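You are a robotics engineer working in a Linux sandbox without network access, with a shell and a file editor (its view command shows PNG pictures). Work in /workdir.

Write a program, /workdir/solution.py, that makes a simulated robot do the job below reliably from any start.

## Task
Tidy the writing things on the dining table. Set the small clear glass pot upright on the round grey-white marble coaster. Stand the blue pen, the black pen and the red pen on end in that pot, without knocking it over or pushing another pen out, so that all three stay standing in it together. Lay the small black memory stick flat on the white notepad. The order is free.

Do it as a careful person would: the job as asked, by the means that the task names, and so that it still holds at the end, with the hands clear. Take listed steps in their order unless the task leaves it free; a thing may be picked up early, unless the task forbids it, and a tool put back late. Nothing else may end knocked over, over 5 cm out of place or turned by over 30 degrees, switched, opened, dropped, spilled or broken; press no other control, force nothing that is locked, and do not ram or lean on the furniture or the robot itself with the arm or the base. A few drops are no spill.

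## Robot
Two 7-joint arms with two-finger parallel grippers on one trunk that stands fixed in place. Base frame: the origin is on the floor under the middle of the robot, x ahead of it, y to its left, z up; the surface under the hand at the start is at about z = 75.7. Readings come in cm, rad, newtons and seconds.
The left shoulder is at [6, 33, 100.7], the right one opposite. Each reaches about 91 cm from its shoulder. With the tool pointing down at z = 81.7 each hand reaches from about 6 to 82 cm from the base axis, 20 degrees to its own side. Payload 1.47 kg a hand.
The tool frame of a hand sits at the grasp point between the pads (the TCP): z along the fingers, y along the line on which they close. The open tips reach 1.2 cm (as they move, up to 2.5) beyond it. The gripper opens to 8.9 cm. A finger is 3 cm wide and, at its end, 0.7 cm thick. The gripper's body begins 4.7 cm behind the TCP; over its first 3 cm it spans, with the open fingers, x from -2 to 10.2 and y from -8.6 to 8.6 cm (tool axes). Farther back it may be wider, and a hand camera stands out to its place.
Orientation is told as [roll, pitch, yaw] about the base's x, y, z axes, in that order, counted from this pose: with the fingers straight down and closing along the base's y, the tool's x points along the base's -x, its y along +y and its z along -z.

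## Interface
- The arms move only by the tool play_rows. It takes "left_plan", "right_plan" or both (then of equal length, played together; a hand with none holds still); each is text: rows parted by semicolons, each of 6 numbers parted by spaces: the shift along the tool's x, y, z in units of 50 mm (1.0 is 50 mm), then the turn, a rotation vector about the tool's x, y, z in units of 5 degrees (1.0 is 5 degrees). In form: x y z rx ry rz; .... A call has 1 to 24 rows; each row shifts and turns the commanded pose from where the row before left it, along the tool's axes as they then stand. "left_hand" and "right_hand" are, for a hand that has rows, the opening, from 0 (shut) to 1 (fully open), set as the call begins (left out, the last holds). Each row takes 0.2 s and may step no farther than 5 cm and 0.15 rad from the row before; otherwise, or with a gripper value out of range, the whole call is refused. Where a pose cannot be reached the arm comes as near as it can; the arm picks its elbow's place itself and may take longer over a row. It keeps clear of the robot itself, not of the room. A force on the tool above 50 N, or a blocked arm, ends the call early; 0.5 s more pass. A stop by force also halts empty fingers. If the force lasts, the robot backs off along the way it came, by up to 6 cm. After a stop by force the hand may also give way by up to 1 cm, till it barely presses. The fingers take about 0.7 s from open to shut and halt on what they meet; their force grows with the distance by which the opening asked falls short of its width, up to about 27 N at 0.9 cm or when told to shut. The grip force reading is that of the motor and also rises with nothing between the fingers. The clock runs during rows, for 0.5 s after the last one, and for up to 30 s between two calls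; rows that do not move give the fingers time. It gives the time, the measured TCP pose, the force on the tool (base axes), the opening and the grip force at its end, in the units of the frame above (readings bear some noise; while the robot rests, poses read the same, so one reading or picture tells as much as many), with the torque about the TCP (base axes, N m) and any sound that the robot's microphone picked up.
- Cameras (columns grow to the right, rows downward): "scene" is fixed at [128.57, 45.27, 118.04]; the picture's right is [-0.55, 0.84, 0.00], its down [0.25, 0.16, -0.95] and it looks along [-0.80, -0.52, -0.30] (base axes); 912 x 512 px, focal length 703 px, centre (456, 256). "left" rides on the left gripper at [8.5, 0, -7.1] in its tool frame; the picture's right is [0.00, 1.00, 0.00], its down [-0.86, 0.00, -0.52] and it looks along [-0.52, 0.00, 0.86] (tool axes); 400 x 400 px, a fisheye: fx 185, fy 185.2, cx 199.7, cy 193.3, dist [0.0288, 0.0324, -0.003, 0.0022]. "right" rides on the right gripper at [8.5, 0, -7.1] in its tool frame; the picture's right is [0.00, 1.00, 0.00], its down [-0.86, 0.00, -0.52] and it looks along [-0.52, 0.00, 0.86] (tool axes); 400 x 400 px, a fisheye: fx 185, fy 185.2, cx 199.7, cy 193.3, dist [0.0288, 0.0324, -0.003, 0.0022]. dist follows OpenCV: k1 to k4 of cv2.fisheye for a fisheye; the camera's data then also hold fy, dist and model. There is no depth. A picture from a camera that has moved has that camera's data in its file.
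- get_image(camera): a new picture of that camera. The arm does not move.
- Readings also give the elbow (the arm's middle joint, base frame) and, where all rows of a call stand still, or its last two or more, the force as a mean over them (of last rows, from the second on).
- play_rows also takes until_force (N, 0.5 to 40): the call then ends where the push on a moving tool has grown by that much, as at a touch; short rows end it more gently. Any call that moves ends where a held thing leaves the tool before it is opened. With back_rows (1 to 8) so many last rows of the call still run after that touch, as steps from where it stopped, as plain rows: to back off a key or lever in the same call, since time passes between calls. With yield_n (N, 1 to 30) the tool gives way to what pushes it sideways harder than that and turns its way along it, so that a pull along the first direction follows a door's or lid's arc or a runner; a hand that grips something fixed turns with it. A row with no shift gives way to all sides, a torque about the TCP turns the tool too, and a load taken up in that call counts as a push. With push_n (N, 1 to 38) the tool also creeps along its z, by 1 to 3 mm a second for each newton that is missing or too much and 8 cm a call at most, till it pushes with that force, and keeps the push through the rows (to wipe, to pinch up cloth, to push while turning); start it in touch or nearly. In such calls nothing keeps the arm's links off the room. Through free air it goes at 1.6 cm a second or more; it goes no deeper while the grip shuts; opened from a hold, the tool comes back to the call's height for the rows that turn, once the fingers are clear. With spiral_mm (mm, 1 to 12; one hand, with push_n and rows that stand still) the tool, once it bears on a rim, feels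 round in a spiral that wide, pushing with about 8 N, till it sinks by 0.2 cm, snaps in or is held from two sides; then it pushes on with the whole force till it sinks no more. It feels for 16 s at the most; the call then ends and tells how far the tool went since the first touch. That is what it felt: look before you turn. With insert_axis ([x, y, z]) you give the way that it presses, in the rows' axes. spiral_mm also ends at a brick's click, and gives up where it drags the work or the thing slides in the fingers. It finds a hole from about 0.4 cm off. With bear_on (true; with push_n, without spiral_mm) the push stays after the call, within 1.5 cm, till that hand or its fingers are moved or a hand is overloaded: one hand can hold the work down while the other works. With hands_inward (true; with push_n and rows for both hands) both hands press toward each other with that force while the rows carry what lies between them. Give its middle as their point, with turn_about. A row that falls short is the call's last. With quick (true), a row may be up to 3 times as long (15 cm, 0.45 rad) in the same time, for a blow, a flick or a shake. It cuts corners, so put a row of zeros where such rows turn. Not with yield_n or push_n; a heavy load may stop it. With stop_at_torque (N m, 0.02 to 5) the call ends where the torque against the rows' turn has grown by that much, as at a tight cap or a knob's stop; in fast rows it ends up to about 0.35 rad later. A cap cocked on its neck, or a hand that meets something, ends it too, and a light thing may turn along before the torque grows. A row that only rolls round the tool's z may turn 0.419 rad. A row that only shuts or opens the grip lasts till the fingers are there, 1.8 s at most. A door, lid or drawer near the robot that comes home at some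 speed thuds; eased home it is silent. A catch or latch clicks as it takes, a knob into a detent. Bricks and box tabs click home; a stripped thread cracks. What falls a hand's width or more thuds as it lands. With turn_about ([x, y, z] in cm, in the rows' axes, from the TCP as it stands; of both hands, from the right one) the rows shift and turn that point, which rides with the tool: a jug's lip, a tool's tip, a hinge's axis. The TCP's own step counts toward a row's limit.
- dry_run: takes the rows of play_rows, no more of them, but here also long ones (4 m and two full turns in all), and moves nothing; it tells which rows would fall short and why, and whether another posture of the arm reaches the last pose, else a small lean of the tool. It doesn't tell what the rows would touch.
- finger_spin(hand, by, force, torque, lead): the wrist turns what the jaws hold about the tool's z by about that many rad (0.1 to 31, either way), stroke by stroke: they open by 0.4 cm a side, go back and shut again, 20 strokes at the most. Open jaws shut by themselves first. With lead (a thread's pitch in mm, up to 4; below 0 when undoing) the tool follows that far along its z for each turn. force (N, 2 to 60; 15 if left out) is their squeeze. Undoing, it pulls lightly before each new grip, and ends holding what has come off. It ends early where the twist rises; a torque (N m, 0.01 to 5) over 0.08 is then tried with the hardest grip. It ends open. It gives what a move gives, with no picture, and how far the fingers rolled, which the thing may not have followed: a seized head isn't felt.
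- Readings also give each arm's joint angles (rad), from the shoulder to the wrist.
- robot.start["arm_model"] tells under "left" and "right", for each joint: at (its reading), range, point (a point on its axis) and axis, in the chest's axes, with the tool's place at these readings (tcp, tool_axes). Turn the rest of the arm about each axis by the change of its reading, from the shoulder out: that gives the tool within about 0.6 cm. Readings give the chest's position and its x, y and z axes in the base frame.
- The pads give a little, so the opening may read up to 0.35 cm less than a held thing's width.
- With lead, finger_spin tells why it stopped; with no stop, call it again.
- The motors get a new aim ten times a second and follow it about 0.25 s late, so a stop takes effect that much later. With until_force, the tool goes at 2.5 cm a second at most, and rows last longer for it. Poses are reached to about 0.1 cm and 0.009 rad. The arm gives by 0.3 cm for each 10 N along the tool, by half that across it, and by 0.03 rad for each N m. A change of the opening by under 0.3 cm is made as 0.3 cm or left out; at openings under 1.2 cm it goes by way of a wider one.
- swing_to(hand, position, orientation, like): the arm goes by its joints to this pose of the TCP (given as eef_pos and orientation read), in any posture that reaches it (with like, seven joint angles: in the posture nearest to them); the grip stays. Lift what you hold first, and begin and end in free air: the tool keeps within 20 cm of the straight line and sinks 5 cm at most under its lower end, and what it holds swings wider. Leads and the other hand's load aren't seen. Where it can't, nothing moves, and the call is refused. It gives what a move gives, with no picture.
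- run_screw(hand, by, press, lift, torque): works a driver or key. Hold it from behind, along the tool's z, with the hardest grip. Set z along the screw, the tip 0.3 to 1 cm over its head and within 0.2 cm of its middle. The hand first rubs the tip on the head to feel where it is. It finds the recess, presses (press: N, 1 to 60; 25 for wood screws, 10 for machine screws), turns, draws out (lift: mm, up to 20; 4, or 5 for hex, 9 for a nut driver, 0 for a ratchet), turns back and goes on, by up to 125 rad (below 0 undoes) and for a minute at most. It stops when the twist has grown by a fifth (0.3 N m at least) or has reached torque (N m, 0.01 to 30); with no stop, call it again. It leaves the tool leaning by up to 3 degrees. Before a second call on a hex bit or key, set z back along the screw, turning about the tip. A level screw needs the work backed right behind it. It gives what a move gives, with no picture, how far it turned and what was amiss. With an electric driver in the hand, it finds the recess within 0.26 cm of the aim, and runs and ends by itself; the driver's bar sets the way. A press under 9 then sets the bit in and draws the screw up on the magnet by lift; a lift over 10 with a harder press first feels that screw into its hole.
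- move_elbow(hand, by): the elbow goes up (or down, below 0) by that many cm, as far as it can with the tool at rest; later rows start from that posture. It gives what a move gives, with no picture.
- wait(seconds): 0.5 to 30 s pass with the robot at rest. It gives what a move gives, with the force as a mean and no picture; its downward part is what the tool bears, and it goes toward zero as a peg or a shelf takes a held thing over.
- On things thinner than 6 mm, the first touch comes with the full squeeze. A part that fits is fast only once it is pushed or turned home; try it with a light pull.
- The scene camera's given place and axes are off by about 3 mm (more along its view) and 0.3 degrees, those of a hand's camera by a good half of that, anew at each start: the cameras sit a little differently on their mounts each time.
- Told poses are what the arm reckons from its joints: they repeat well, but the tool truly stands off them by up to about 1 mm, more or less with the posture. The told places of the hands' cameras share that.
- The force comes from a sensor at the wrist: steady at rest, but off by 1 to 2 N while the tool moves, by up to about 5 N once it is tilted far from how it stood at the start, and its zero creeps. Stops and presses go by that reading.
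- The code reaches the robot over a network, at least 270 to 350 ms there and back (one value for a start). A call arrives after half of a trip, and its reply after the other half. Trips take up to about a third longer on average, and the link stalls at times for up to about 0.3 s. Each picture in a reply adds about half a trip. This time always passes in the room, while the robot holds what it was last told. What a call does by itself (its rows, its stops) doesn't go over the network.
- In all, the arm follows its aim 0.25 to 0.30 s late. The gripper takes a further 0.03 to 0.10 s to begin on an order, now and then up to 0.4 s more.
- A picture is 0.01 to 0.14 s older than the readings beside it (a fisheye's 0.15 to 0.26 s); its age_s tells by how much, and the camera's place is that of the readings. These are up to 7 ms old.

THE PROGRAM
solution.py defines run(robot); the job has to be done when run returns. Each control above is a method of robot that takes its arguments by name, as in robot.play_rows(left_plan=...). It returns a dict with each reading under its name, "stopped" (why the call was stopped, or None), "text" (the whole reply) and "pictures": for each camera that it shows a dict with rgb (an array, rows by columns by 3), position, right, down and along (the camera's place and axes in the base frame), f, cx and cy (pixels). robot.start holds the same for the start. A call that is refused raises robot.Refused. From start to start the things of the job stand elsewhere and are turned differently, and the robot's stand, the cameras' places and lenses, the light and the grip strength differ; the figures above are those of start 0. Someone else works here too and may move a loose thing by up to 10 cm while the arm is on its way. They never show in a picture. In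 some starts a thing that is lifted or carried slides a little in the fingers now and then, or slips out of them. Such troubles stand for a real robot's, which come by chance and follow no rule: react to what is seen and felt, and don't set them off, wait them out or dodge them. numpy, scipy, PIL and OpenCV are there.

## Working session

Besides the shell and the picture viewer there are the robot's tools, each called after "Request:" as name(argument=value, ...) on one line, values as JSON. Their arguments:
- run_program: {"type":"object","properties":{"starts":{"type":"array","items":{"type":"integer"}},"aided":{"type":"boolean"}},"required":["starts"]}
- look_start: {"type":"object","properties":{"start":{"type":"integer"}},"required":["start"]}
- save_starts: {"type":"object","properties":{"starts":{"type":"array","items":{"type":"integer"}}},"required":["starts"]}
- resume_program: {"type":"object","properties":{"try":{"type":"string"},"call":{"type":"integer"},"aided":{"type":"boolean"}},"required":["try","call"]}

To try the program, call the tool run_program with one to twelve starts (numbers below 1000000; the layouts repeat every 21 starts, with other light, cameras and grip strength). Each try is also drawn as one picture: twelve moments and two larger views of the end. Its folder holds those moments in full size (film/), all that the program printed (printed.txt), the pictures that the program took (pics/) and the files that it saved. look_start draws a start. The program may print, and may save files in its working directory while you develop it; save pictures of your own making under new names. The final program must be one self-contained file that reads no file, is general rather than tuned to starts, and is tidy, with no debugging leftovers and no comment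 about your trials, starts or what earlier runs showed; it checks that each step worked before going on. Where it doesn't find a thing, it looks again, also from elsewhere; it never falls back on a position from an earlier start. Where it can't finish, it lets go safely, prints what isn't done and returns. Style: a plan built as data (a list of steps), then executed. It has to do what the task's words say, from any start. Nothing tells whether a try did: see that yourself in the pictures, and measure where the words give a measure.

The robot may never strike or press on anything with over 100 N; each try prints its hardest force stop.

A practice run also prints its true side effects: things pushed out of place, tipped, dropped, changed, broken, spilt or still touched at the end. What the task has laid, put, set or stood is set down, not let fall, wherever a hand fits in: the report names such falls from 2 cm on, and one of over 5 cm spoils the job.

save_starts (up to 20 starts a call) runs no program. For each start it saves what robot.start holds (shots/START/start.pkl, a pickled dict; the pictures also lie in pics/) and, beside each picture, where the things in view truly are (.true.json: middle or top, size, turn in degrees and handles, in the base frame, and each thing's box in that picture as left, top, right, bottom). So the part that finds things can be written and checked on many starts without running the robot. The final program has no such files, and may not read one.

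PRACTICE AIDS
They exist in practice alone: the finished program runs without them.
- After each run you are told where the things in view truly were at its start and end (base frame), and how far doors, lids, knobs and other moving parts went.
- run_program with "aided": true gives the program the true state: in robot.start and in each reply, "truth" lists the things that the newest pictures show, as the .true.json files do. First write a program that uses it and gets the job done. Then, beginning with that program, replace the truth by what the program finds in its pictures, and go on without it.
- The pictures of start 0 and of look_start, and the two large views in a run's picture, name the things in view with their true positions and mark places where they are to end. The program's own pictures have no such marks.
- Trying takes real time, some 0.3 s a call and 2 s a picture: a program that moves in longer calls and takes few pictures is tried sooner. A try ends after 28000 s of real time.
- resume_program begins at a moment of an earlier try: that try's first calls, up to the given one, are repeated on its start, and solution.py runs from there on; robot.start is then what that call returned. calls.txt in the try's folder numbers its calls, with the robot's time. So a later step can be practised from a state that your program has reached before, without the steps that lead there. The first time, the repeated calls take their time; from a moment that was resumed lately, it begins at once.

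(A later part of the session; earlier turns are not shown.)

```bash
cd /workdir && cat mock.py
```

```text
"""Kinematic stand-in for the simulator, to test planning offline."""
import sys, copy, io, contextlib, time, numpy as np, cv
from scipy.spatial.transform import Rotation as Rot
src=''.join(open(f).read() for f in ['parts/1_head.py','dev/aided_eyes.py','parts/3_motion.py','parts/4_job.py','dev/logger.py'])
G={'__name__':'__main__'}; exec(compile(src,'mocked','exec'),G); open('/tmp/mocked.py','w').write(src)
D=np.diag([-1.,1,-1])
class Mock:
    mock=True
    class Refused(Exception): pass
    def __init__(s,i,rng=None):
        s.start=cv.load(i); s.T=[t for t in copy.deepcopy(cv.truth(i)) if t['name']!='fruit bowl']; s.t=0
        if rng is not None:
            for t in s.T:
                if t['name']=='memory stick' or rng.random()<0.5: continue
                for _ in range(50):
                    a=rng.uniform(0,6.28); c=np.array(t['centre'])+rng.uniform(3,10)*np.array([np.cos(a),np.sin(a),0])
                    if all(u is t or np.linalg.norm((c-u['centre'])[:2])>(max(u['size'][:2])+max(t['size'][:2]))/2*0.9 for u in s.T) and c[0]>24 and -42<c[1]<34: t['centre']=list(c.round(1)); break
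        s.ch={h:G['Chain'](s.start['arm_model'][h],np.array(s.start['chest position'])) for h in('left','right')}
        s.q={h:np.array(s.start[h+'_joint angles']) for h in s.ch}; s.w={h:8.88 for h in s.ch}; s.held={}
        s.start['truth']=copy.deepcopy(s.T)
    def pose(s,h): p,R,_,_=s.ch[h].forward(s.q[h]); return p[0],R[0]
    def setrod(s,t,c,d):
        t['centre']=list(c.round(2)); t['yaw']=np.degrees(np.arctan2(d[1],d[0])); e=abs(np.arcsin(np.clip(d[2],-1,1)))
        if t['name']=='pen':
            t['tilt']=np.degrees(e); hh=12*np.sin(e)+1.1*np.cos(e)
        else: hh=t['size'][2]
        t['foot_top_z']=[round(c[2]-hh/2,2),round(c[2]+hh/2,2)]
    def reply(s,stopped=None):
        r={'stopped':stopped,'text':'','time':round(s.t,1)}
        for h in s.ch:
            p,R=s.pose(h); r.update({h+'_eef_pos':list(p.round(2).tolist()),h+'_orientation':list(Rot.from_matrix(R@D).as_euler('xyz')),h+'_joint angles':list(s.q[h]),h+'_gripper_width':s.w[h],h+'_contact_force':[0,0,0]})
            if h in s.held:
                t,c,d=s.held[h]; s.setrod(t,p+R@c,R@d)
        r['truth']=copy.deepcopy(s.T); return r
    def get_image(s,camera): s.t+=0.4; p,R=s.pose(camera); return {'pictures':{camera:{'position':p+R@[8.5,0,-7.1]}},'truth':copy.deepcopy(s.T)}
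    def swing_to(s,hand,position,orientation,like):
        s.t+=1.5+np.abs(np.array(like)-s.q[hand]).max(); s.q[hand]=np.array(like); return s.reply()
    def support(s,xy):
        z=75.7
        for t in s.T:
            d=np.linalg.norm(np.array(t['centre'][:2])-xy[:2])
            if t['name']=='marble coaster' and d<5.8 or t['name']=='notepad' and d<7.5: z=max(z,t['foot_top_z'][1])
        return z
    def play_rows(s,until_force=None,**k):
        h='left' if 'left_plan' in k else 'right'; p,R=s.pose(h); s.t+=1
        rows=np.array([[float(v) for v in r.split()] for r in k[h+'_plan'].split(';')]); assert len(rows)<=24
        if h+'_hand' in k:
            w=k[h+'_hand']*8.9; assert 0<=w<=8.9; s.t+=0.7
            if w==0 and h not in s.held:
                tip=p+R[:,2]*2
                for t in s.T:
                    c=np.array(t['centre']); d=G['bearing'](float(t['yaw']))
                    if t['name'] in('pen','memory stick','yoghurt pot') and np.linalg.norm(c-tip)<6 and abs((c-tip)@R[:,1])<0.6:
                        s.held[h]=(t,R.T@(c-p),R.T@d); w=t['size'][0] if abs(d@R[:,1])>0.7 else t['size'][1]
            elif h in s.held and w>s.w[h]:
                t,c,d=s.held.pop(h)
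                if t['name']=='pen':
                    pot=[u for u in s.T if u['name']=='yoghurt pot'][0]; f=np.array([*pot['centre'][:2],pot['foot_top_z'][0]+0.5]); dd=R@d
                    if dd[2]>0: dd=-dd
                    if dd[2]<-0.5:
                        end=p+R@c+6*dd; a=np.degrees(np.arctan2(*(-dd[1::-1]))); side=(end-f)@G['bearing'](a+90)
                        u=G['bearing'](a); side=np.clip(side,-1.15,1.15); ax=u*np.sin(0.52)+np.array([0,0,np.cos(0.52)]); s.setrod(t,f-np.sqrt(2.15**2-side**2)*u+side*G['bearing'](a+90)+6*ax,-ax)
            elif h in s.held: w=s.w[h]
            s.w[h]=round(w,2)
        for r in rows:
            assert np.linalg.norm(r[:3])<=1 and np.linalg.norm(r[3:])*np.radians(5)<=0.15
            p=p+R@r[:3]*5; R=R@Rot.from_rotvec(r[3:]*np.radians(5)).as_matrix(); s.t+=0.2; pen=0
            if until_force:
                low=p+R@[-1.5,0,G['finger_reach'](s.w[h])]; pen=s.support(low)-low[2]
                if h in s.held:
                    t,c,d=s.held[h]; c=p+R@c; d=R@d
                    low=c+6*d*np.sign(-d[2]) if t['name']=='pen' and abs(d[2])>0.3 else c-[0,0,t['size'][2]/2]
                    pen=max(pen,s.support(low)+(0.5 if t['name']=='pen' and abs(d[2])>0.3 else 0)-low[2])
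            if pen>0: p=p+[0,0,pen]
            q,ok=s.ch[h].solve(p[None],R[None],s.q[h][None],10)
            if not ok[0]: print('MOCK: falls short',h,p)
            s.q[h]=q[0]
            if pen>0: return s.reply('touch')
        return s.reply()
if __name__=='__main__':
    verbose=G['VERBOSE']='-v' in sys.argv
    for a in sys.argv[1:]:
        if a.startswith('-'): continue
        i=int(a); m=Mock(i%21,np.random.default_rng(i) if i>=21 else None); buf=io.StringIO(); t=time.time(); G['TRUTH'].clear(); G['TRACE'].clear()
        try:
            with contextlib.redirect_stdout(sys.stdout if verbose else buf): G['run'](m)
        except Exception as e:
            import traceback; traceback.print_exc()
        print('==',i,'robot time',round(m.t),'cpu',round(time.time()-t),list(dict.fromkeys(__import__('re').sub(r'(\.\d\d)\d+',r'\1',l) for l in buf.getvalue().split('\n') if l and not l.startswith((' ','cpu')))))
```

Request:
run_program(starts=[44,55,61,62,63,64,65,66,67,68,69,70], aided=true)

```text
start 44: the program ran to its end; ended at 280 s after 127 calls; force stops 0; side effects: none; picture: runs/014_start44/film.png
truly, at the start (base frame, cm): yoghurt pot middle [33.3, 27.2, 79.1], turned -3.0 degrees; marble coaster middle [56.7, 8.2, 76.3], turned -74.0 degrees; pen middle [44.3, -6.7, 76.2], turned -74.0 degrees; pen middle [39.6, 21.8, 76.2], turned -177.0 degrees; pen middle [32.3, -2.3, 76.2], turned 152.0 degrees; memory stick middle [69.8, 9.1, 76.2], turned -88.0 degrees; notepad middle [62.4, -24.0, 76.1], turned -125.0 degrees
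truly, at the end (base frame, cm): yoghurt pot middle [56.2, 8.3, 80.3], turned -6.0 degrees; marble coaster middle [56.7, 8.2, 76.3], turned -74.0 degrees; pen middle [57.2, 8.8, 82.5], turned -174.0 degrees; pen middle [57.3, 7.5, 82.6], turned -174.0 degrees; pen middle [56.7, 9.8, 83.0], turned -178.0 degrees; memory stick middle [62.2, -23.8, 77.0], turned -90.0 degrees; notepad middle [62.4, -24.0, 76.1], turned -125.0 degrees; comb middle [75.1, 33.5, 76.0], turned -16.0 degrees; fruit bowl middle [58.7, 63.5, 94.0], turned -53.0 degrees
All done.
cpu 59.691999951

start 55: the program ran to its end; ended at 292 s after 137 calls; force stops 0; side effects: none; picture: runs/014_start55/film.png
truly, at the start (base frame, cm): yoghurt pot middle [54.8, 24.3, 79.1], turned -149.0 degrees; marble coaster middle [59.6, -0.9, 76.3], turned 82.0 degrees; pen middle [52.6, -23.6, 76.2], turned 88.0 degrees; pen middle [43.4, 18.1, 76.2], turned 168.0 degrees; pen middle [33.2, 7.8, 76.2], turned 26.0 degrees; memory stick middle [73.3, 0.2, 76.2], turned -95.0 degrees; notepad middle [69.4, -30.9, 76.1], turned -108.0 degrees
truly, at the end (base frame, cm): yoghurt pot middle [59.4, -0.8, 80.3], turned -149.0 degrees; marble coaster middle [59.6, -0.9, 76.3], turned 82.0 degrees; pen middle [60.3, -0.5, 82.5], turned -179.0 degrees; pen middle [60.4, -1.8, 82.6], turned -179.0 degrees; pen middle [60.1, 0.8, 83.2], turned 171.0 degrees; memory stick middle [69.5, -30.8, 77.0], turned -99.0 degrees; notepad middle [69.4, -30.9, 76.1], turned -108.0 degrees; fruit bowl middle [68.5, 55.4, 94.0], turned -60.0 degrees; comb middle [81.4, 23.8, 76.0], turned -23.0 degrees
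All done.
cpu 61.653524083

start 61: the program ran to its end; ended at 298 s after 134 calls; force stops 0; side effects: none; picture: runs/014_start61/film.png
truly, at the start (base frame, cm): yoghurt pot middle [53.2, 29.1, 79.1], turned -143.0 degrees; marble coaster middle [57.1, 6.8, 76.3], turned 93.0 degrees; pen middle [40.1, -14.8, 76.2], turned -139.0 degrees; pen middle [32.8, 14.9, 76.2], turned 169.0 degrees; pen middle [25.4, 4.4, 76.2], turned -10.0 degrees; memory stick middle [69.0, 4.3, 76.2], turned -89.0 degrees; notepad middle [68.5, -29.1, 76.1], turned 16.0 degrees; fruit bowl middle [58.2, 58.7, 94.0], turned -54.0 degrees; comb middle [74.4, 28.7, 76.0], turned -17.0 degrees
truly, at the end (base frame, cm): yoghurt pot middle [57.0, 7.1, 80.3], turned -134.0 degrees; marble coaster middle [57.1, 6.8, 76.3], turned 93.0 degrees; pen middle [58.1, 6.3, 82.7], turned -165.0 degrees; pen middle [57.9, 7.5, 82.5], turned -166.0 degrees; pen middle [57.5, 8.5, 82.9], turned -171.0 degrees; memory stick middle [68.5, -29.0, 77.0], turned -88.0 degrees; notepad middle [68.5, -29.1, 76.1], turned 16.0 degrees; fruit bowl middle [58.2, 58.7, 94.0], turned -54.0 degrees; comb middle [74.4, 28.7, 76.0], turned -17.0 degrees
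All done.
cpu 58.681708186

start 62: the program ran to its end; ended at 297 s after 136 calls; force stops 0; side effects: none; picture: runs/014_start62/film.png
truly, at the start (base frame, cm): yoghurt pot middle [56.9, 30.7, 79.1], turned 9.0 degrees; marble coaster middle [50.1, 2.9, 76.3], turned -163.0 degrees; pen middle [39.0, -8.7, 76.2], turned 168.0 degrees; pen middle [37.4, 27.0, 76.2], turned 115.0 degrees; pen middle [31.2, 11.4, 76.2], turned 29.0 degrees; memory stick middle [69.4, 2.9, 76.2], turned -90.0 degrees; notepad middle [62.0, -26.8, 76.1], turned 31.0 degrees; fruit bowl middle [59.5, 57.5, 94.0], turned -55.0 degrees; comb middle [75.3, 27.2, 76.0], turned -18.0 degrees
truly, at the end (base frame, cm): yoghurt pot middle [50.3, 3.2, 80.3], turned 5.0 degrees; marble coaster middle [50.1, 2.9, 76.3], turned -163.0 degrees; pen middle [51.3, 3.0, 82.5], turned 176.0 degrees; pen middle [51.1, 4.3, 82.8], turned 178.0 degrees; pen middle [51.0, 2.0, 82.8], turned 178.0 degrees; memory stick middle [62.2, -26.7, 77.0], turned -89.0 degrees; notepad middle [62.0, -26.8, 76.1], turned 31.0 degrees; fruit bowl middle [59.5, 57.5, 94.0], turned -55.0 degrees; comb middle [75.3, 27.2, 76.0], turned -18.0 degrees; lip balm middle [85.6, -19.3, 77.2], turned -90.0 degrees
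All done.
cpu 60.374893839

start 63: the program ran to its end; ended at 314 s after 139 calls; force stops 0; side effects: none; picture: runs/014_start63/film.png
truly, at the start (base frame, cm): yoghurt pot middle [45.4, 27.7, 79.1], turned 9.0 degrees; marble coaster middle [67.8, 2.5, 76.3], turned 70.0 degrees; pen middle [52.9, -36.1, 76.2], turned -63.0 degrees; pen middle [46.9, 3.8, 76.2], turned 30.0 degrees; pen middle [47.3, -10.7, 76.2], turned 98.0 degrees; memory stick middle [81.2, 0.5, 76.2], turned -93.0 degrees; notepad middle [70.8, -32.3, 76.1], turned 180.0 degrees
truly, at the end (base frame, cm): yoghurt pot middle [67.6, 3.1, 80.3], turned 8.0 degrees; marble coaster middle [67.8, 2.5, 76.3], turned 70.0 degrees; pen middle [68.0, 4.6, 82.9], turned -168.0 degrees; pen middle [68.5, 3.6, 82.5], turned -167.0 degrees; pen middle [68.8, 2.3, 82.6], turned -167.0 degrees; memory stick middle [71.4, -31.2, 77.0], turned -95.0 degrees; notepad middle [70.8, -32.3, 76.1], turned 180.0 degrees; fruit bowl middle [74.7, 55.6, 94.0], turned -58.0 degrees
the stick slipped out of the fingers
the red pen slipped out of the fingers
All done.
cpu 69.156296182

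start 64: the program ran to its end; ended at 301 s after 133 calls; force stops 0; side effects: none; picture: runs/014_start64/film.png
truly, at the start (base frame, cm): yoghurt pot middle [50.4, 32.9, 79.1], turned 74.0 degrees; marble coaster middle [46.4, 15.5, 76.3], turned 158.0 degrees; pen middle [42.7, -29.7, 76.2], turned 89.0 degrees; pen middle [31.9, 21.8, 76.2], turned -68.0 degrees; pen middle [35.4, -20.3, 76.2], turned 10.0 degrees; memory stick middle [69.1, 6.3, 76.2], turned -88.0 degrees; notepad middle [55.4, -21.2, 76.1], turned 7.0 degrees
truly, at the end (base frame, cm): yoghurt pot middle [46.1, 15.8, 80.3], turned 74.0 degrees; marble coaster middle [46.4, 15.5, 76.3], turned 158.0 degrees; pen middle [46.9, 17.0, 82.8], turned 179.0 degrees; pen middle [47.1, 15.9, 82.5], turned -178.0 degrees; pen middle [47.4, 14.5, 83.2], turned -171.0 degrees; memory stick middle [55.2, -21.2, 77.0], turned -89.0 degrees; notepad middle [55.5, -21.3, 76.1], turned 7.0 degrees; fruit bowl middle [58.0, 60.7, 94.0], turned -53.0 degrees; comb middle [74.4, 30.7, 76.0], turned -16.0 degrees
All done.
cpu 59.394114969

start 65: the program ran to its end; ended at 267 s after 123 calls; force stops 0; side effects: none; picture: runs/014_start65/film.png
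truly, at the start (base frame, cm): yoghurt pot middle [33.3, 27.2, 79.1], turned -3.0 degrees; marble coaster middle [56.7, 8.2, 76.3], turned -74.0 degrees; pen middle [44.3, -6.7, 76.2], turned -74.0 degrees; pen middle [39.6, 21.8, 76.2], turned -177.0 degrees; pen middle [32.3, -2.3, 76.2], turned 152.0 degrees; memory stick middle [69.8, 9.1, 76.2], turned -88.0 degrees; notepad middle [62.4, -24.0, 76.1], turned -125.0 degrees
truly, at the end (base frame, cm): yoghurt pot middle [57.6, 8.5, 80.3], turned -14.0 degrees; marble coaster middle [56.7, 8.2, 76.3], turned -74.0 degrees; pen middle [59.2, 9.0, 82.8], turned 141.0 degrees; pen middle [58.1, 7.2, 82.7], turned 161.0 degrees; pen middle [58.0, 8.9, 83.0], turned 179.0 degrees; memory stick middle [62.5, -23.8, 77.0], turned -89.0 degrees; notepad middle [62.4, -24.0, 76.1], turned -125.0 degrees; comb middle [75.1, 33.5, 76.0], turned -16.0 degrees; fruit bowl middle [58.7, 63.5, 94.0], turned -53.0 degrees
All done.
cpu 59.133414212

start 66: the program ran to its end; ended at 292 s after 126 calls; force stops 0; side effects: none; picture: runs/014_start66/film.png
truly, at the start (base frame, cm): yoghurt pot middle [60.9, 22.8, 79.1], turned 62.0 degrees; marble coaster middle [57.4, 7.1, 76.3], turned -64.0 degrees; pen middle [46.8, -16.1, 76.2], turned -165.0 degrees; pen middle [35.2, 11.9, 76.2], turned -53.0 degrees; pen middle [40.0, -6.1, 76.2], turned 146.0 degrees; memory stick middle [73.6, 6.8, 76.2], turned -85.0 degrees; notepad middle [67.6, -26.3, 76.1], turned -139.0 degrees
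truly, at the end (base frame, cm): yoghurt pot middle [57.3, 7.1, 80.3], turned 62.0 degrees; marble coaster middle [57.4, 7.1, 76.3], turned -64.0 degrees; pen middle [58.0, 5.4, 83.2], turned -175.0 degrees; pen middle [58.4, 8.1, 82.8], turned 169.0 degrees; pen middle [58.2, 6.7, 82.5], turned 166.0 degrees; memory stick middle [67.5, -26.1, 77.0], turned -86.0 degrees; notepad middle [67.6, -26.3, 76.1], turned -139.0 degrees; comb middle [77.6, 31.5, 76.0], turned -13.0 degrees; fruit bowl middle [59.5, 60.5, 94.0], turned -50.0 degrees
All done.
cpu 58.548919034

start 67: the program ran to its end; ended at 304 s after 137 calls; force stops 0; side effects: none; picture: runs/014_start67/film.png
truly, at the start (base frame, cm): yoghurt pot middle [70.4, 29.4, 79.1], turned -10.0 degrees; marble coaster middle [64.1, 0.6, 76.3], turned 21.0 degrees; pen middle [49.6, -32.0, 76.2], turned -170.0 degrees; pen middle [41.1, 20.0, 76.2], turned -66.0 degrees; pen middle [43.5, -5.3, 76.2], turned -134.0 degrees; memory stick middle [78.5, 1.5, 76.2], turned -96.0 degrees; notepad middle [71.8, -30.3, 76.1], turned 127.0 degrees
truly, at the end (base frame, cm): yoghurt pot middle [63.9, 0.6, 80.3], turned -9.0 degrees; marble coaster middle [64.1, 0.6, 76.3], turned 21.0 degrees; pen middle [64.9, -0.8, 83.2], turned 6.0 degrees; pen middle [64.7, 1.7, 82.8], turned -179.0 degrees; pen middle [64.9, 0.5, 82.5], turned 179.0 degrees; memory stick middle [71.5, -30.2, 77.0], turned -97.0 degrees; notepad middle [71.8, -30.3, 76.1], turned 127.0 degrees; fruit bowl middle [75.1, 56.9, 94.0], turned -61.0 degrees
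All done.
cpu 62.706108749

start 68: the program ran to its end; ended at 292 s after 130 calls; force stops 0; side effects: none; picture: runs/014_start68/film.png
truly, at the start (base frame, cm): yoghurt pot middle [67.7, 31.9, 79.1], turned -74.0 degrees; marble coaster middle [63.0, 17.3, 76.3], turned -67.0 degrees; pen middle [65.6, -26.3, 76.2], turned -10.0 degrees; pen middle [49.0, 35.8, 76.2], turned 155.0 degrees; pen middle [63.2, 5.0, 76.2], turned 13.0 degrees; memory stick middle [75.2, 3.6, 76.2], turned -95.0 degrees; notepad middle [72.5, -17.1, 76.1], turned -95.0 degrees
truly, at the end (base frame, cm): yoghurt pot middle [62.9, 17.3, 80.3], turned -73.0 degrees; marble coaster middle [63.0, 17.3, 76.3], turned -67.0 degrees; pen middle [63.6, 16.1, 82.8], turned 178.0 degrees; pen middle [64.0, 18.6, 82.9], turned 170.0 degrees; pen middle [63.9, 17.1, 82.5], turned 175.0 degrees; memory stick middle [72.4, -16.9, 77.0], turned -95.0 degrees; notepad middle [72.5, -17.1, 76.1], turned -95.0 degrees; fruit bowl middle [70.3, 58.9, 94.0], turned -60.0 degrees; comb middle [83.2, 27.3, 76.0], turned -23.0 degrees
All done.
cpu 58.153293857

start 69: the program ran to its end; ended at 277 s after 130 calls; force stops 0; side effects: none; picture: runs/014_start69/film.png
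truly, at the start (base frame, cm): yoghurt pot middle [44.6, 33.4, 79.1], turned -119.0 degrees; marble coaster middle [55.0, 6.2, 76.3], turned 96.0 degrees; pen middle [64.5, -27.6, 76.2], turned 15.0 degrees; pen middle [32.0, 25.7, 76.2], turned -149.0 degrees; pen middle [39.6, -7.4, 76.2], turned 85.0 degrees; memory stick middle [73.4, 10.6, 76.2], turned -83.0 degrees; notepad middle [76.6, -15.4, 76.1], turned 99.0 degrees
truly, at the end (base frame, cm): yoghurt pot middle [54.5, 5.8, 80.3], turned -121.0 degrees; marble coaster middle [55.0, 6.2, 76.3], turned 96.0 degrees; pen middle [54.8, 4.3, 82.9], turned 166.0 degrees; pen middle [55.6, 6.5, 82.7], turned 162.0 degrees; pen middle [55.4, 5.4, 82.5], turned 162.0 degrees; memory stick middle [76.6, -15.5, 77.0], turned -85.0 degrees; notepad middle [76.6, -15.4, 76.1], turned 99.0 degrees; comb middle [76.6, 35.4, 76.0], turned -11.0 degrees; fruit bowl middle [57.6, 63.8, 94.0], turned -48.0 degrees
All done.
cpu 58.033770997

start 70: the program ran to its end; ended at 303 s after 135 calls; force stops 0; side effects: none; picture: runs/014_start70/film.png
truly, at the start (base frame, cm): yoghurt pot middle [44.4, 10.0, 79.1], turned 100.0 degrees; marble coaster middle [56.9, 9.6, 76.3], turned -7.0 degrees; pen middle [60.0, -20.3, 76.2], turned 113.0 degrees; pen middle [37.5, 19.7, 76.2], turned 10.0 degrees; pen middle [27.9, 3.6, 76.2], turned 161.0 degrees; memory stick middle [71.9, 11.8, 76.2], turned -83.0 degrees; notepad middle [74.7, -17.0, 76.1], turned 0.0 degrees
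truly, at the end (base frame, cm): yoghurt pot middle [56.9, 9.7, 80.3], turned 100.0 degrees; marble coaster middle [56.9, 9.6, 76.3], turned -7.0 degrees; pen middle [57.4, 11.3, 83.0], turned -173.0 degrees; pen middle [57.9, 10.2, 82.7], turned 11.0 degrees; pen middle [58.0, 8.9, 82.7], turned -169.0 degrees; memory stick middle [74.6, -17.0, 77.0], turned -84.0 degrees; notepad middle [74.7, -17.0, 76.1], turned 0.0 degrees; comb middle [75.0, 36.6, 76.0], turned -11.0 degrees; fruit bowl middle [56.0, 65.0, 94.0], turned -48.0 degrees
All done.
cpu 67.763772112
```

```bash
cd /workdir && OMP_NUM_THREADS=1 python ins.py 014 | cut -c1-200; grep -n -A22 "^   red pen" runs/014_start65/trace.txt | cut -c1-200
```

```text
014s44 1 bla   plan 0.0 10.0 -1.8 0.0 | rim r1.41 z3 r1.54 y-1.4 d1.58@z2.4 y+0.2   
014s44 2 red   plan 0.0 10.0 0.11 0.0 | rim r1.60 z3 r1.75 y+1.6 d1.28@z3.1 y+0.5  d2.60@z2.7 y-0.8   
014s55 1 bla   plan 0.0 10.0 -1.61 -0.0 | rim r1.60 z3 r1.69 y-1.6 d1.61@z2.6 y+0.0   
014s55 2 red   plan -15.0 10.0 -0.28 -0.0 | rim r1.69 z3 r1.85 y+1.8 d1.43@z4.0 y+0.4  d2.73@z4.5 y-0.9   
014s61 1 blu   plan 30.0 10.0 -1.96 0.0 | rim r1.38 z3 r1.42 y-1.4 d1.54@z4.2 y+0.4   
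014s61 2 red   plan 15.0 10.0 -0.79 0.0 | rim r1.70 z3 r1.83 y+1.5 d1.54@z2.3 y+0.4  d2.75@z2.4 y-0.7   
014s62 1 red   plan 15.0 10.0 -1.57 -0.0 | rim r1.26 z3 r1.34 y-1.3 d1.33@z3.6 y+0.0   
014s62 2 bla   plan -30.0 10.0 -0.9 -0.0 | rim r1.08 z3 r1.17 y+1.2 d1.10@z4.0 y+0.0  d2.17@z5.2 y-1.1   shove [ 0.3 -0.1]
014s63 1 red   plan 15.0 10.0 -2.09 -0.0 | rim r1.33 z3 r1.28 y-1.3 d1.69@z3.7 y+0.6   
014s63 2 blu   plan 0.0 10.0 -0.21 0.0 | rim r1.50 z3 r1.60 y+1.5 d1.16@z3.1 y+0.6  d2.54@z3.6 y-0.7   
014s64 1 red   plan 30.0 10.0 -1.39 0.0 | rim r1.27 z3 r1.36 y-1.3 d1.28@z4.5 y+0.0   
014s64 2 blu   plan 0.0 10.0 -0.92 -0.0 | rim r1.32 z3 r1.56 y+1.3 d1.26@z1.8 y+0.0  d2.96@z6.3 y-1.2   
014s65 1 bla   plan 0.0 10.0 -2.01 -0.0 | rim r1.40 z3 r1.55 y-1.4 d1.67@z1.8 y+0.3   
014s65 2 red   plan 0.0 18.0 0.19 -0.0 | rim r1.36 z3 r0.61 y+0.6 d0.25@z4.4 y+0.4  d1.54@z5.2 y-0.9  STOP tip 5.2 shove [0.2 0. ]
014s66 1 bla   plan -15.0 10.0 -2.05 -0.0 | rim r1.68 z3 r1.74 y+1.7 d1.86@z4.4 y-0.2   
014s66 2 blu   plan 15.0 10.0 -0.56 0.0 | rim r1.60 z3 r1.70 y-1.7 d1.50@z3.9 y-0.2  d2.85@z6.3 y+1.2   
014s67 1 bla   plan -15.0 10.0 -1.7 0.0 | rim r1.58 z3 r1.95 y+1.8 d2.03@z2.9 y-0.2   
014s67 2 blu U plan 15.0 10.0 -0.68 0.0 | rim r1.35 z3 r1.62 y-1.5 d1.60@z3.2 y+0.1  d2.88@z6.1 y+1.4   
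014s68 1 bla   plan -30.0 10.0 -1.02 -0.0 | rim r1.31 z3 r1.48 y+1.5 d1.54@z4.0 y-0.2   
014s68 2 blu   plan 0.0 10.0 -1.01 0.0 | rim r1.42 z3 r1.41 y-1.4 d1.29@z3.4 y-0.2  d2.87@z5.5 y+1.3   
014s69 1 bla   plan -15.0 10.0 -1.99 -0.0 | rim r1.64 z3 r1.56 y+1.5 d1.81@z4.0 y-0.5   
014s69 2 blu   plan 0.0 10.0 -0.49 0.0 | rim r1.45 z3 r1.73 y-1.4 d1.36@z2.7 y-0.5  d2.68@z4.0 y+0.7   
014s70 1 red   plan 15.0 10.0 -2.03 0.0 | rim r1.31 z3 r1.40 y-1.4 d1.53@z2.6 y+0.4U  
014s70 2 blu   plan 0.0 10.0 -0.14 -0.0 | rim r1.71 z3 r1.76 y+1.7 d1.56@z3.4 y+0.4U d2.66@z4.4 y-0.7   
193:   red pen right [ 0.   18.    0.19 -0.  ]
194-  #113 t243.5 r slide<feel<lower<_l<insert [59.06, 8.81, 93.48] w1.07 F[0.1, -0.6, -0.2] STOP stopped in row 9 (right hand): the force on the tool changed by as much as was asked; the commanded po
195-        * ('yoghurt pot', 0) [57.1, 8.2, 80.6] -3.0 7 [76.8, 84.4] 
196-        * ('pen', 0) [58.8, 9.1, 83.0] 173.0 62 [77.5, 88.5] 
197-        * ('pen', 1) [58.4, 7.4, 82.8] -179.0 55 [77.6, 88.0] 
198-        * ('pen', 2) [59.7, 8.8, 88.5] -180.0 71 [82.7, 94.4]  in tool [ 4.06 -0.01  2.95]
199-  #114 t247.1 r slide<feel<lower<_l<insert [58.02, 8.97, 89.68] w1.07 F[0.4, 0.0, -0.5]
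200-        * ('yoghurt pot', 0) [57.6, 8.4, 80.3] -14.0 0 [76.9, 83.7] 
201-        * ('pen', 0) [59.2, 8.9, 82.9] 140.0 72 [77.1, 88.7]  in tool [ 5.33 -0.06  4.35]
202-        * ('pen', 1) [58.1, 7.4, 82.6] 156.0 61 [77.1, 88.2]  in tool [ 6.13 -1.56  3.54]
203-        * ('pen', 2) [58.6, 9.0, 84.7] -180.0 71 [78.9, 90.5]  in tool [4.05 0.03 2.95]
204-  #115 t250.2 r slide<feel<lower<_l<insert [57.38, 8.84, 88.05] w1.07 F[0.5, 0.1, 0.2] STOP stopped in row 11 (right hand): the force on the tool changed by as much as was asked; the commanded pos
205-        * ('pen', 2) [58.0, 8.9, 83.1] 180.0 71 [77.2, 88.9]  in tool [4.01 0.06 2.97]
206-  #116 t251.5 r grip<let_go<stand:red [57.37, 8.84, 88.04] w2.39 F[0.4, 0.1, -0.3]
207-  #117 t254.1 r slide<stand:red [54.72, 8.86, 99.06] w2.39 F[0.5, 0.0, -0.6]
208-  #118 t257.2 r swing<travel<begin<look_down_on<inspect:pot [53.34, 2.18, 90.0] w2.39 F[-0.6, -0.3, 0.3] dq 0.01 q [0.57, 0.33, 0.05, 1.87, 0.1, 0.75, -0.5]
209-  #119 pic43 right look<look_down_on<inspect:pot
210-      ~ likeliest coaster ([56.71, 8.12, 75.7], 0.0, 0.0) [0.47, 0.47, 0.24, 0.21] 
211-      ~ likeliest pot ([57.65, 8.44, 76.9], 0.0, 0.0) [0.74, 0.15, 0.13, 0.12] 
212-      ~ find_potted blue pen ([58.17, 9.88, 77.4], [-0.06, -0.04, 1.0], False) [5.64, -2.46] 
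213-      ~ find_potted black pen ([55.41, 8.35, 77.4], [0.33, -0.13, 0.93], True) [21.85, 10.53] 
214-      ~ find_potted red pen ([55.59, 8.88, 77.4], [0.41, 0.01, 0.91], True) [48.84, 13.1] 
215-  #120 t261.3 r swing<travel<begin<look_down_on<inspect:stick [56.42, -27.29, 89.96] w2.39 F[-0.6, -0.1, 0.0] dq 0.03 q [0.07, 0.09, 0.02, 2.2, 0.14, 0.67, -0.54]
```

View /workdir/runs/014_start65/film.png

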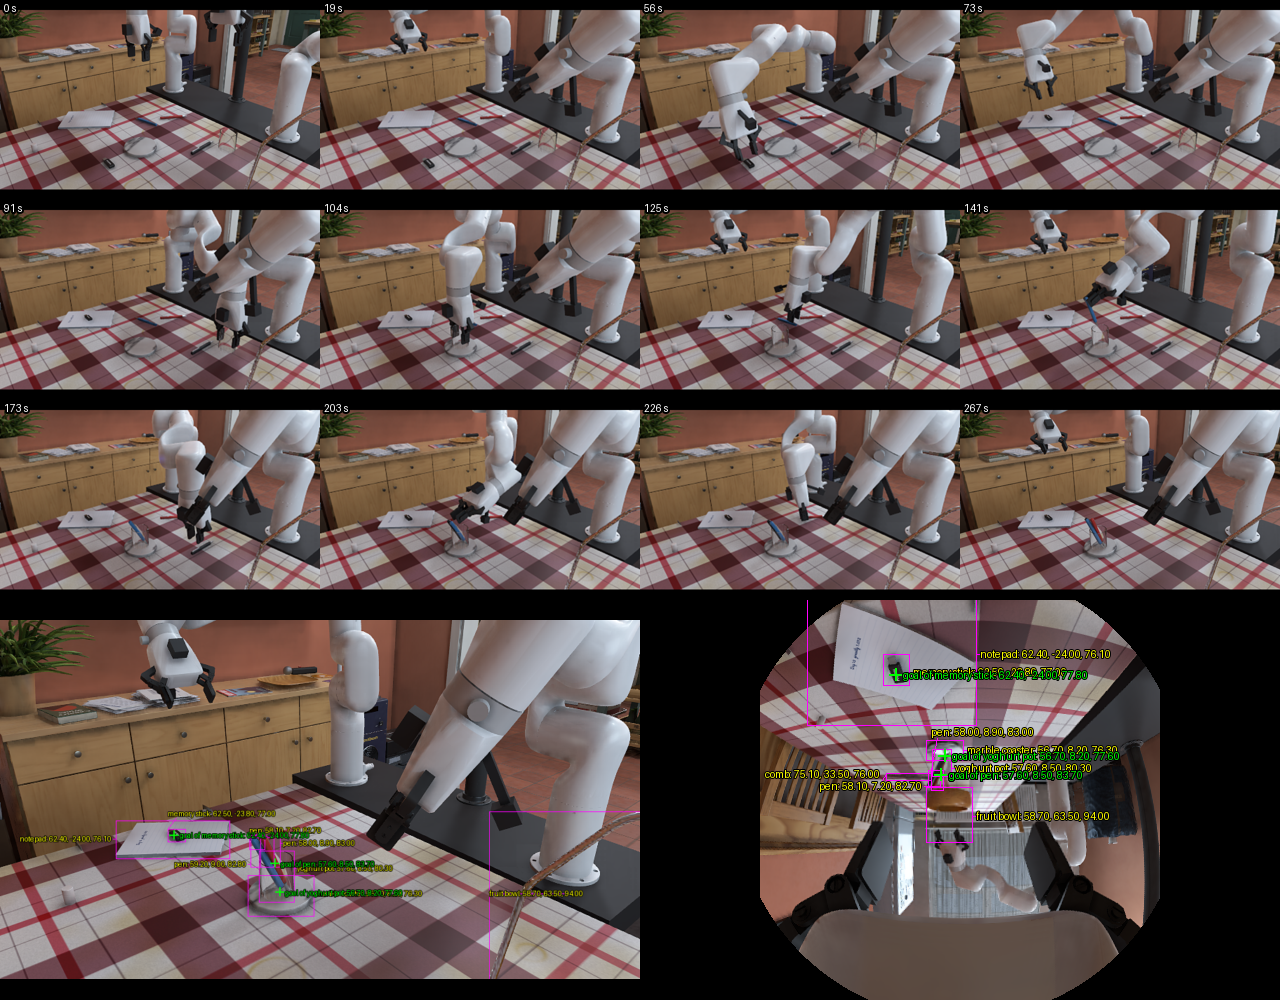

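```bash
cd /workdir && grep -n "find_potted\|'pen', [01])\|yoghurt" runs/014_start65/trace.txt | cut -c1-200 | sed -n 5,40p; sed -n 180,193p runs/014_start65/trace.txt | cut -c1-200
```

```text
77:        * ('yoghurt pot', 0) [56.6, 8.1, 80.3] -2.0 0 [76.9, 83.7]  in tool [0.07 0.04 1.26]
97:        * ('pen', 0) [44.3, -6.7, 85.2] -74.0 0 [84.7, 85.8]  in tool [ 4.06 -0.05  2.96]
99:        * ('pen', 0) [61.0, 8.2, 95.5] 180.0 72 [89.6, 101.3]  in tool [4.02 0.06 2.96]
104:        * ('pen', 0) [59.4, 8.1, 90.4] 180.0 72 [84.5, 96.3]  in tool [ 4.09 -0.02  2.9 ]
111:        * ('pen', 0) [57.5, 8.1, 84.6] 180.0 72 [78.7, 90.4]  in tool [3.97 0.03 2.93]
113:        * ('pen', 0) [57.0, 8.1, 83.1] -180.0 72 [77.2, 89.0]  in tool [4.05 0.01 2.94]
115:        * ('pen', 0) [57.5, 8.4, 82.6] -179.0 61 [77.1, 88.1]  in tool [4.25 0.31 3.61]
121:      ~ find_potted blue pen ([54.33, 8.25, 77.4], [0.53, 0.02, 0.85], True) [40.39, 19.91] 
136:        * ('pen', 1) [39.5, 21.7, 85.2] -176.0 0 [84.7, 85.8]  in tool [4.07 0.05 2.94]
138:        * ('pen', 1) [59.0, 6.7, 96.1] 180.0 80 [90.1, 102.1]  in tool [ 3.98 -0.01  2.96]
143:        * ('pen', 1) [58.1, 6.7, 91.1] -180.0 80 [85.1, 97.1]  in tool [3.93 0.   2.98]
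150:        * ('pen', 1) [56.9, 6.7, 85.0] 180.0 78 [79.0, 91.0]  in tool [3.98 0.02 2.96]
152:        * ('pen', 1) [56.7, 6.8, 83.2] 180.0 78 [77.2, 89.2]  in tool [3.97 0.08 2.99]
154:        * ('pen', 1) [57.7, 7.4, 82.6] -174.0 62 [77.1, 88.1]  in tool [4.14 0.68 4.16]
160:      ~ find_potted blue pen ([54.5, 8.51, 77.4], [0.27, -0.02, 0.96], True) [16.12, 8.21] 
161:      ~ find_potted black pen ([54.54, 7.3, 77.4], [0.53, 0.04, 0.85], True) [53.28, 13.42] 
185:        * ('yoghurt pot', 0) [56.9, 8.2, 80.5] -2.0 4 [76.8, 84.1] 
186:        * ('pen', 0) [58.0, 8.6, 82.6] -175.0 53 [77.4, 87.7] 
187:        * ('pen', 1) [58.1, 7.3, 82.8] -175.0 59 [77.4, 88.1] 
195:        * ('yoghurt pot', 0) [57.1, 8.2, 80.6] -3.0 7 [76.8, 84.4] 
196:        * ('pen', 0) [58.8, 9.1, 83.0] 173.0 62 [77.5, 88.5] 
197:        * ('pen', 1) [58.4, 7.4, 82.8] -179.0 55 [77.6, 88.0] 
200:        * ('yoghurt pot', 0) [57.6, 8.4, 80.3] -14.0 0 [76.9, 83.7] 
201:        * ('pen', 0) [59.2, 8.9, 82.9] 140.0 72 [77.1, 88.7]  in tool [ 5.33 -0.06  4.35]
202:        * ('pen', 1) [58.1, 7.4, 82.6] 156.0 61 [77.1, 88.2]  in tool [ 6.13 -1.56  3.54]
212:      ~ find_potted blue pen ([58.17, 9.88, 77.4], [-0.06, -0.04, 1.0], False) [5.64, -2.46] 
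213:      ~ find_potted black pen ([55.41, 8.35, 77.4], [0.33, -0.13, 0.93], True) [21.85, 10.53] 
214:      ~ find_potted red pen ([55.59, 8.88, 77.4], [0.41, 0.01, 0.91], True) [48.84, 13.1] 
  #108 pic40 left look<both_views<line_up<insert<stand:red
      ~ find_held red pen ([9.98, 0.0, 3.99], [-0.98, 0.0, -0.18], True) [1.41] 
  #109 t236.5 r slide<line_up<insert<stand:red [61.35, 8.8, 100.25] w1.07 F[0.1, -0.6, -0.7]
        * ('pen', 2) [62.0, 8.8, 95.3] -179.0 72 [89.4, 101.2]  in tool [4.06 0.02 2.91]
  #110 t239.5 r slide<feel<insert<stand:red [59.69, 8.83, 95.42] w1.07 F[0.3, -0.5, -0.3]
        * ('yoghurt pot', 0) [56.9, 8.2, 80.5] -2.0 4 [76.8, 84.1] 
        * ('pen', 0) [58.0, 8.6, 82.6] -175.0 53 [77.4, 87.7] 
        * ('pen', 1) [58.1, 7.3, 82.8] -175.0 59 [77.4, 88.1] 
        * ('pen', 2) [60.4, 8.8, 90.4] -179.0 72 [84.6, 96.3]  in tool [ 4.09 -0.01  3.  ]
  #111 pic41 right look<both_views<line_up<insert<stand:red
  #112 pic42 left look<both_views<line_up<insert<stand:red
      ~ find_held red pen ([9.98, 0.0, 4.24], [-0.98, 0.0, -0.2], True) [1.54] 
      ~ likeliest pot ([57.13, 8.18, 76.9], 0.0, 0.0) [0.6, 0.59, 0.21, 0.19] 
   red pen right [ 0.   18.    0.19 -0.  ]
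```

```bash
cd /workdir && sed -n 155,162p runs/014_start65/trace.txt | cut -c1-200; cat ov.py; cat ev4.py; cat data.py
```

```text
  #93 t206.0 r slide<stand:black [52.57, 6.64, 98.62] w2.39 F[0.8, -0.4, -0.6]
  #94 t209.4 r swing<travel<begin<look_down_on<inspect:pot [53.3, 2.18, 89.96] w2.39 F[-0.1, -0.2, -0.3] dq 0.05 q [0.58, 0.33, 0.04, 1.87, 0.11, 0.75, -0.5]
  #95 pic35 right look<look_down_on<inspect:pot
      ~ likeliest coaster ([56.69, 8.09, 75.7], 0.0, 0.0) [0.59, 0.59, 0.26, 0.24] 
      ~ likeliest pot ([56.69, 8.12, 76.9], 0.0, 0.0) [0.81, 0.81, 0.15, 0.12] 
      ~ find_potted blue pen ([54.5, 8.51, 77.4], [0.27, -0.02, 0.96], True) [16.12, 8.21] 
      ~ find_potted black pen ([54.54, 7.3, 77.4], [0.53, 0.04, 0.85], True) [53.28, 13.42] 
  #96 t214.1 r swing<travel<begin<take:red<stand:red [36.16, -4.41, 87.32] w2.39 F[-0.3, -0.1, 0.0] dq 0.11 q [0.67, 0.0, 0.02, 2.32, 0.21, 0.9, -2.1]
"""ov.py kind run:idx ... overlay of truth (green) and found (magenta)."""
import data, numpy as np, sys, cv2
G=data.env(); data.spy(G); cache={}; ims=[]; Rod=G['Rod']; ld=G['level_distance']; Z=2.0
def draw(im,v,pts,col,closed=False): cv2.polylines(im,[((v.project(np.array(pts))+.5)*Z*16-8).astype(np.int32)],closed,col,1,cv2.LINE_AA,4)
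def rod(im,v,r,col): draw(im,v,r.end+np.linspace(0,12,13)[:,None]*r.axis,col)
def ring(im,v,c,r,col): 
    for p in (v.project(c+r*G['bearing'](np.arange(0,360,10.)))+.5)*Z-.5: cv2.circle(im,tuple(p.round().astype(int)),1,col,-1)
for a in sys.argv[2:]:
    r,i=a.split(':'); r='/workdir/runs/'+r.replace('s','_start'); k=sys.argv[1]
    if r not in cache: cache={r:data.shots(G,r)}
    S=cache[r]; s=S[int(i)]; W=[s] if k=='potted' else [s,S[s.i+1]]; V=[w.view() for w in W]; I=[cv2.resize(w.pic['rgb'],None,fx=Z,fy=Z,interpolation=cv2.INTER_CUBIC) for w in W]
    P=data.places(G,s.T); E=G['Eyes']({k:P[k] for k in('coaster','notepad','pot') if k in P}); arm=s.arm()
    if k=='potted':
        f=focus=P['pot'].point(up=.5); focus=f+[0,0,6]
        for n in G['PENS']:
            if s.T[n]['foot_top_z'][1]>85: rod(I[0],V[0],min(data.true_rods(G,s.T[n]),key=lambda r:max(ld(r.end,f)-2.4,0)+max(ld(r.end+7*r.axis,f)-1.9,0)+0.3*(not r.tip_down)),(0,255,0))
            h=E.find_potted(n,V[0],True)
            if h: rod(I[0],V[0],h,(255,0,255))
    if k=='coaster':
        for v in V: v.hide(np.array([[*P['pot'].point(up=u),2.9] for u in (1.5,3,5)]))
        p=E.find('coaster',V,P['coaster'].foot,12.); focus=P['coaster'].foot
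        for im,v in zip(I,V): ring(im,v,P['coaster'].point(up=1.1),5.8,(0,255,0)); ring(im,v,p.point(up=1.1),5.8,(255,0,255))
    if k=='held':
        n=s.tag.split(':')[-1]+' pen'; R=[Rod(arm.frame.T@(r.end-arm.position),arm.frame.T@r.axis,r.tip_down) for r in data.true_rods(G,s.T[n])]
        R+=[Rod(r.end+12*r.axis,-r.axis,not r.tip_down) for r in R]; r=min(R,key=lambda r:np.linalg.norm(np.cross(r.axis,np.array([-0.8,0,1.8])-r.end))+(r.axis[0]>0)*9)
        h=E.find_held(n,V,Rod(r.end*[1,0,1],r.axis*[1,0,1],r.tip_down),arm.position,arm.frame); focus=np.array(s.T[n]['centre']); print(a,r,h,s.T[n])
        for im,v in zip(I,V): rod(im,v,r.moved(arm.position,arm.frame),(0,255,0)); rod(im,v,h.moved(arm.position,arm.frame),(255,0,255))
    for im,v in zip(I,V):
        c=np.clip((v.project(focus)*Z).astype(int),160,640); im=im[c[1]-160:c[1]+160,c[0]-160:c[0]+160].copy(); cv2.putText(im,a,(3,14),0,0.5,(0,255,0),1); ims.append(im)
while len(ims)%4: ims.append(ims[0]*0)
cv2.imwrite('v/l.jpg',np.vstack([np.hstack(ims[i:i+4]) for i in range(0,len(ims),4)])[:,:,::-1],[1,93])
"""Carried pot, coaster under it, held pens, pot under them, potted pens."""
import data, numpy as np, sys, time, cv2, pickle
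from multiprocessing import Pool
from scipy.spatial.transform import Rotation
cv2.setNumThreads(1); G=data.env(); data.spy(G); what=sys.argv[1]; UP=G['UP']; Rod=G['Rod']; ld=G['level_distance']
def job(run):
    S=data.shots(G,run); out=[]; rng=np.random.default_rng(1)
    for s in S:
        if not s.T or s.tag in('start','survey'): continue
        P=data.places(G,s.T); arm=s.arm(); nxt=S[s.i+1] if s.i+1<len(S) and S[s.i+1].tag==s.tag and S[s.i+1].cam!=s.cam else None
        E=G['Eyes']({k:P[k] for k in('coaster','notepad','pot') if k in P}); t=time.time()
        if s.tag=='carry<put:pot' and 5<arm.width<6:
            if 'a' in what:
                f=E.find_carried(s.view(),P['pot'].foot+[*rng.uniform(-.3,.3,2),rng.uniform(0,3)]); out.append(('carried',repr(s),data.best(G),*(f-P['pot'].foot),time.time()-t))
            if 'b' in what and nxt:
                for k,V in (('own',[s.view()]),('both',[s.view(),nxt.view()]),('other',[nxt.view()]),('hid',None)):
                    if V is None:
                        V=[s.view(),nxt.view()]
                        for v in V: v.hide(np.array([[*P['pot'].point(up=u),2.9] for u in (1.5,3,5)]))
                    p=E.find('coaster',V,P['coaster'].foot,12.); sc=G['BEST'][-1]; out.append(('coaster '+k+(' over' if ld(P['pot'].foot,P['coaster'].foot)<2 else ' edge'),repr(s),sc,*(p.foot-P['coaster'].foot)[:2],data.best(G)-sc,0))
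        if 'both_views' in s.tag and 0.6<arm.width<1.5 and nxt:
            n=s.tag.split(':')[-1]+' pen'; V=[s.view(),nxt.view()]; stage='lift' if 'insert' not in s.tag else 'high' if P.get(n) and P[n].foot[2]>87.5 else 'low'
            if 'c' in what and n in s.T:
                R=[Rod(arm.frame.T@(r.end-arm.position),arm.frame.T@r.axis,r.tip_down) for r in data.true_rods(G,s.T[n])]
                R+=[Rod(r.end+12*r.axis,-r.axis,not r.tip_down) for r in R]
                r=min(R,key=lambda r:np.linalg.norm(np.cross(r.axis,np.array([-0.8,0,1.8])-r.end))+(r.axis[0]>0)*9)
                reach=(r.end[0]+.8)/-r.axis[0]; g=r.end+reach*r.axis
                for k,(da,ds) in (('same',(0,0)),('off',(rng.choice([-6,6]),rng.choice([-.6,.6])))):
                    a=Rotation.from_euler('y',da,degrees=True).apply(r.axis*[1,0,1]); t=time.time()
                    h=E.find_held(n,V,Rod(g*[1,0,1]-(reach+ds)*a,a,r.tip_down),arm.position,arm.frame); d=h.end-r.end
                    out.append((f'held {stage} {k}',repr(s)+n[:3],data.best(G),d@r.axis,np.cross(d,r.axis)[1],d[1],time.time()-t))
            if 'd' in what and stage!='lift' and 'pot' in P:
                for k,W in (('own',V[:1]),('both',V),('other',V[1:])):
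                    p=E.find('pot',W,P['pot'].foot,12.); sc=G['BEST'][-1]; out.append((f'pot {stage} {k}',repr(s),sc,*(p.foot-P['pot'].foot)[:2],data.best(G)-sc,0))
        if 'e' in what and 'inspect:pot' in s.tag and 'red pen' in s.T:
            for n in G['PENS']:
                t=time.time(); h=E.find_potted(n,s.view(),True); sc=data.best(G); f=P['pot'].point(up=.5)
                if s.T[n]['foot_top_z'][1]>85:
                    r=min(data.true_rods(G,s.T[n]),key=lambda r:max(ld(r.end,f)-2.4,0)+max(ld(r.end+7*r.axis,f)-1.9,0)+0.3*(not r.tip_down))
                    if h: out.append(('potted '+n,repr(s),sc,np.linalg.norm(h.end-r.end),np.linalg.norm(h.end+7*h.axis-r.end-7*r.axis),np.linalg.norm(h.end+12*h.axis-r.end-12*r.axis),time.time()-t))
                    else: out.append(('potted '+n,repr(s),sc,9,9,9,0))
                else: out.append(('absent '+n,repr(s),-sc,0,0,0,0))
        s._v=None
    return out
R=sum(Pool(2).map(job,data.runs()[::int(sys.argv[2]) if len(sys.argv)>2 else 1]),[])
for k in sorted({r[0] for r in R}):
    X=[r for r in R if r[0]==k]; A=np.array([r[2:] for r in X],float)
    print(k,len(X),'score',np.percentile(A[:,0],[0,10,50]).round(2),*[np.percentile(abs(A[:,i]),[50,90,100]).round(2) for i in (1,2,3)],'mean',A[:,1:4].mean(0).round(2),'t',A[:,4].mean().round(2))
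    print('      low',[(r[1],round(float(r[2]),2)) for r in sorted(X,key=lambda r:r[2])[:3]],'off',[r[1] for r in sorted(X,key=lambda r:-np.linalg.norm(r[3:6]))[:4]])
"""Logged pictures with their truth, for offline vision work."""
import pickle, glob, os, numpy as np, cv2
def env(parts=('1_head','2_vision','3_motion')):
    G={'__name__':'__main__'}; src=''.join(open(f'/workdir/parts/{p}.py').read() for p in parts); open('/tmp/env.py','w').write(src); exec(compile(src,'/tmp/env.py','exec'),G); return G
NAMES={'yoghurt pot':'pot','marble coaster':'coaster','memory stick':'stick','notepad':'notepad','fruit bowl':'bowl','comb':'comb','lip balm':'balm'}
PENS=("blue pen","black pen","red pen")
def named(truth):
    d={NAMES[t['name']]:t for t in truth if t['name'] in NAMES}; pens=[t for t in truth if t['name']=='pen']
    if len(pens)==3: d.update(zip(PENS,pens))
    return d
def runs(pattern='0{09,10}'):
    return sorted(d for d in glob.glob('/workdir/runs/0*') if os.path.exists(d+'/log.pkl') and int(os.path.basename(d)[:3])>=9)
class Shot:
    def __init__(s,G,run,i,tag,cam,reply,last,start):
        s.G,s.run,s.i,s.tag,s.cam,s.pic,s.last,s.start=G,os.path.basename(run),i,tag.replace('look<',''),cam,reply['pictures'][cam],last,start
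        s.T=named(reply.get('truth',[])); s._v=None
    def rig(s):
        class R: start=s.start
        rig=s.G['Rig'](R); rig.reading=s.last; return rig
    def arm(s): return s.rig().arms[s.cam=='right']
    def view(s):
        if s._v is None:
            s._v=s.G['View'](s.pic); s._v.position=s.cal[0].copy(); s._v.free=cv2.imdecode(s.cal[1],-1).astype(np.float32)/20
        return s._v
    def __repr__(s): return f'{s.run}:{s.i}'
def shots(G,run):
    log=pickle.load(open(run+'/log.pkl','rb'))
    for e in log:
        for p in e[2]['pictures'].values():
            if p['rgb'].ndim<3: p['rgb']=cv2.imdecode(p['rgb'],-1)
    S=[Shot(G,run,i,*e,log[0][2]) for i,e in enumerate(log)]
    if not os.path.exists(run+'/cal.pkl'):
        rig=S[0].rig(); cal=[]
        for s in S:
            rig.reading=s.last; v=rig.arms[s.cam=='right'].view(s.pic); cal.append((v.position,cv2.imencode('.png',(v.free*20).astype(np.uint16))[1]))
        pickle.dump(cal,open(run+'/cal.pkl','wb'))
    for s,c in zip(S,pickle.load(open(run+'/cal.pkl','rb'))): s.cal=c
    return S
def spy(G):
    """Records the best match of each search, and lets every search succeed."""
    real=G['climb']; G['BEST']=[]
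    def climb(*a):
        r=real(*a); G['BEST'].append(r[1]); return r
    G['climb']=climb; G['LEAST']={n:p.least for n,p in G['PATTERNS'].items()}
    for p in G['PATTERNS'].values(): p.least=-9
def best(G):
    b=max(G['BEST']); G['BEST'].clear(); return b
def places(G,T): return {n:G['Place'](np.array([*t['centre'][:2],t['foot_top_z'][0]]),float(t['yaw'])+(90 if n=='notepad' else 0)) for n,t in T.items()}
def true_rods(G,t):
    """Both readings (tip down, tip up) of a pen's truth."""
    h=t['foot_top_z'][1]-t['foot_top_z'][0]; UP=G['UP']; Rod=G['Rod']
    e=np.radians(np.arange(0,85,0.25)); e=e[np.argmin(np.abs(12*np.sin(e)+1.3*np.cos(e)-h))]
    if abs(np.degrees(e)-t['tilt'])<3 or h>11.85 and t['tilt']>70: e=np.radians(t['tilt'])
    a=-G['bearing'](float(t['yaw']))*np.cos(e)+UP*np.sin(e); c=np.array(t['centre']); m=a*[-1,-1,1]
    return Rod(c-6*a,a,True),Rod(c-6*m,m,False)
```

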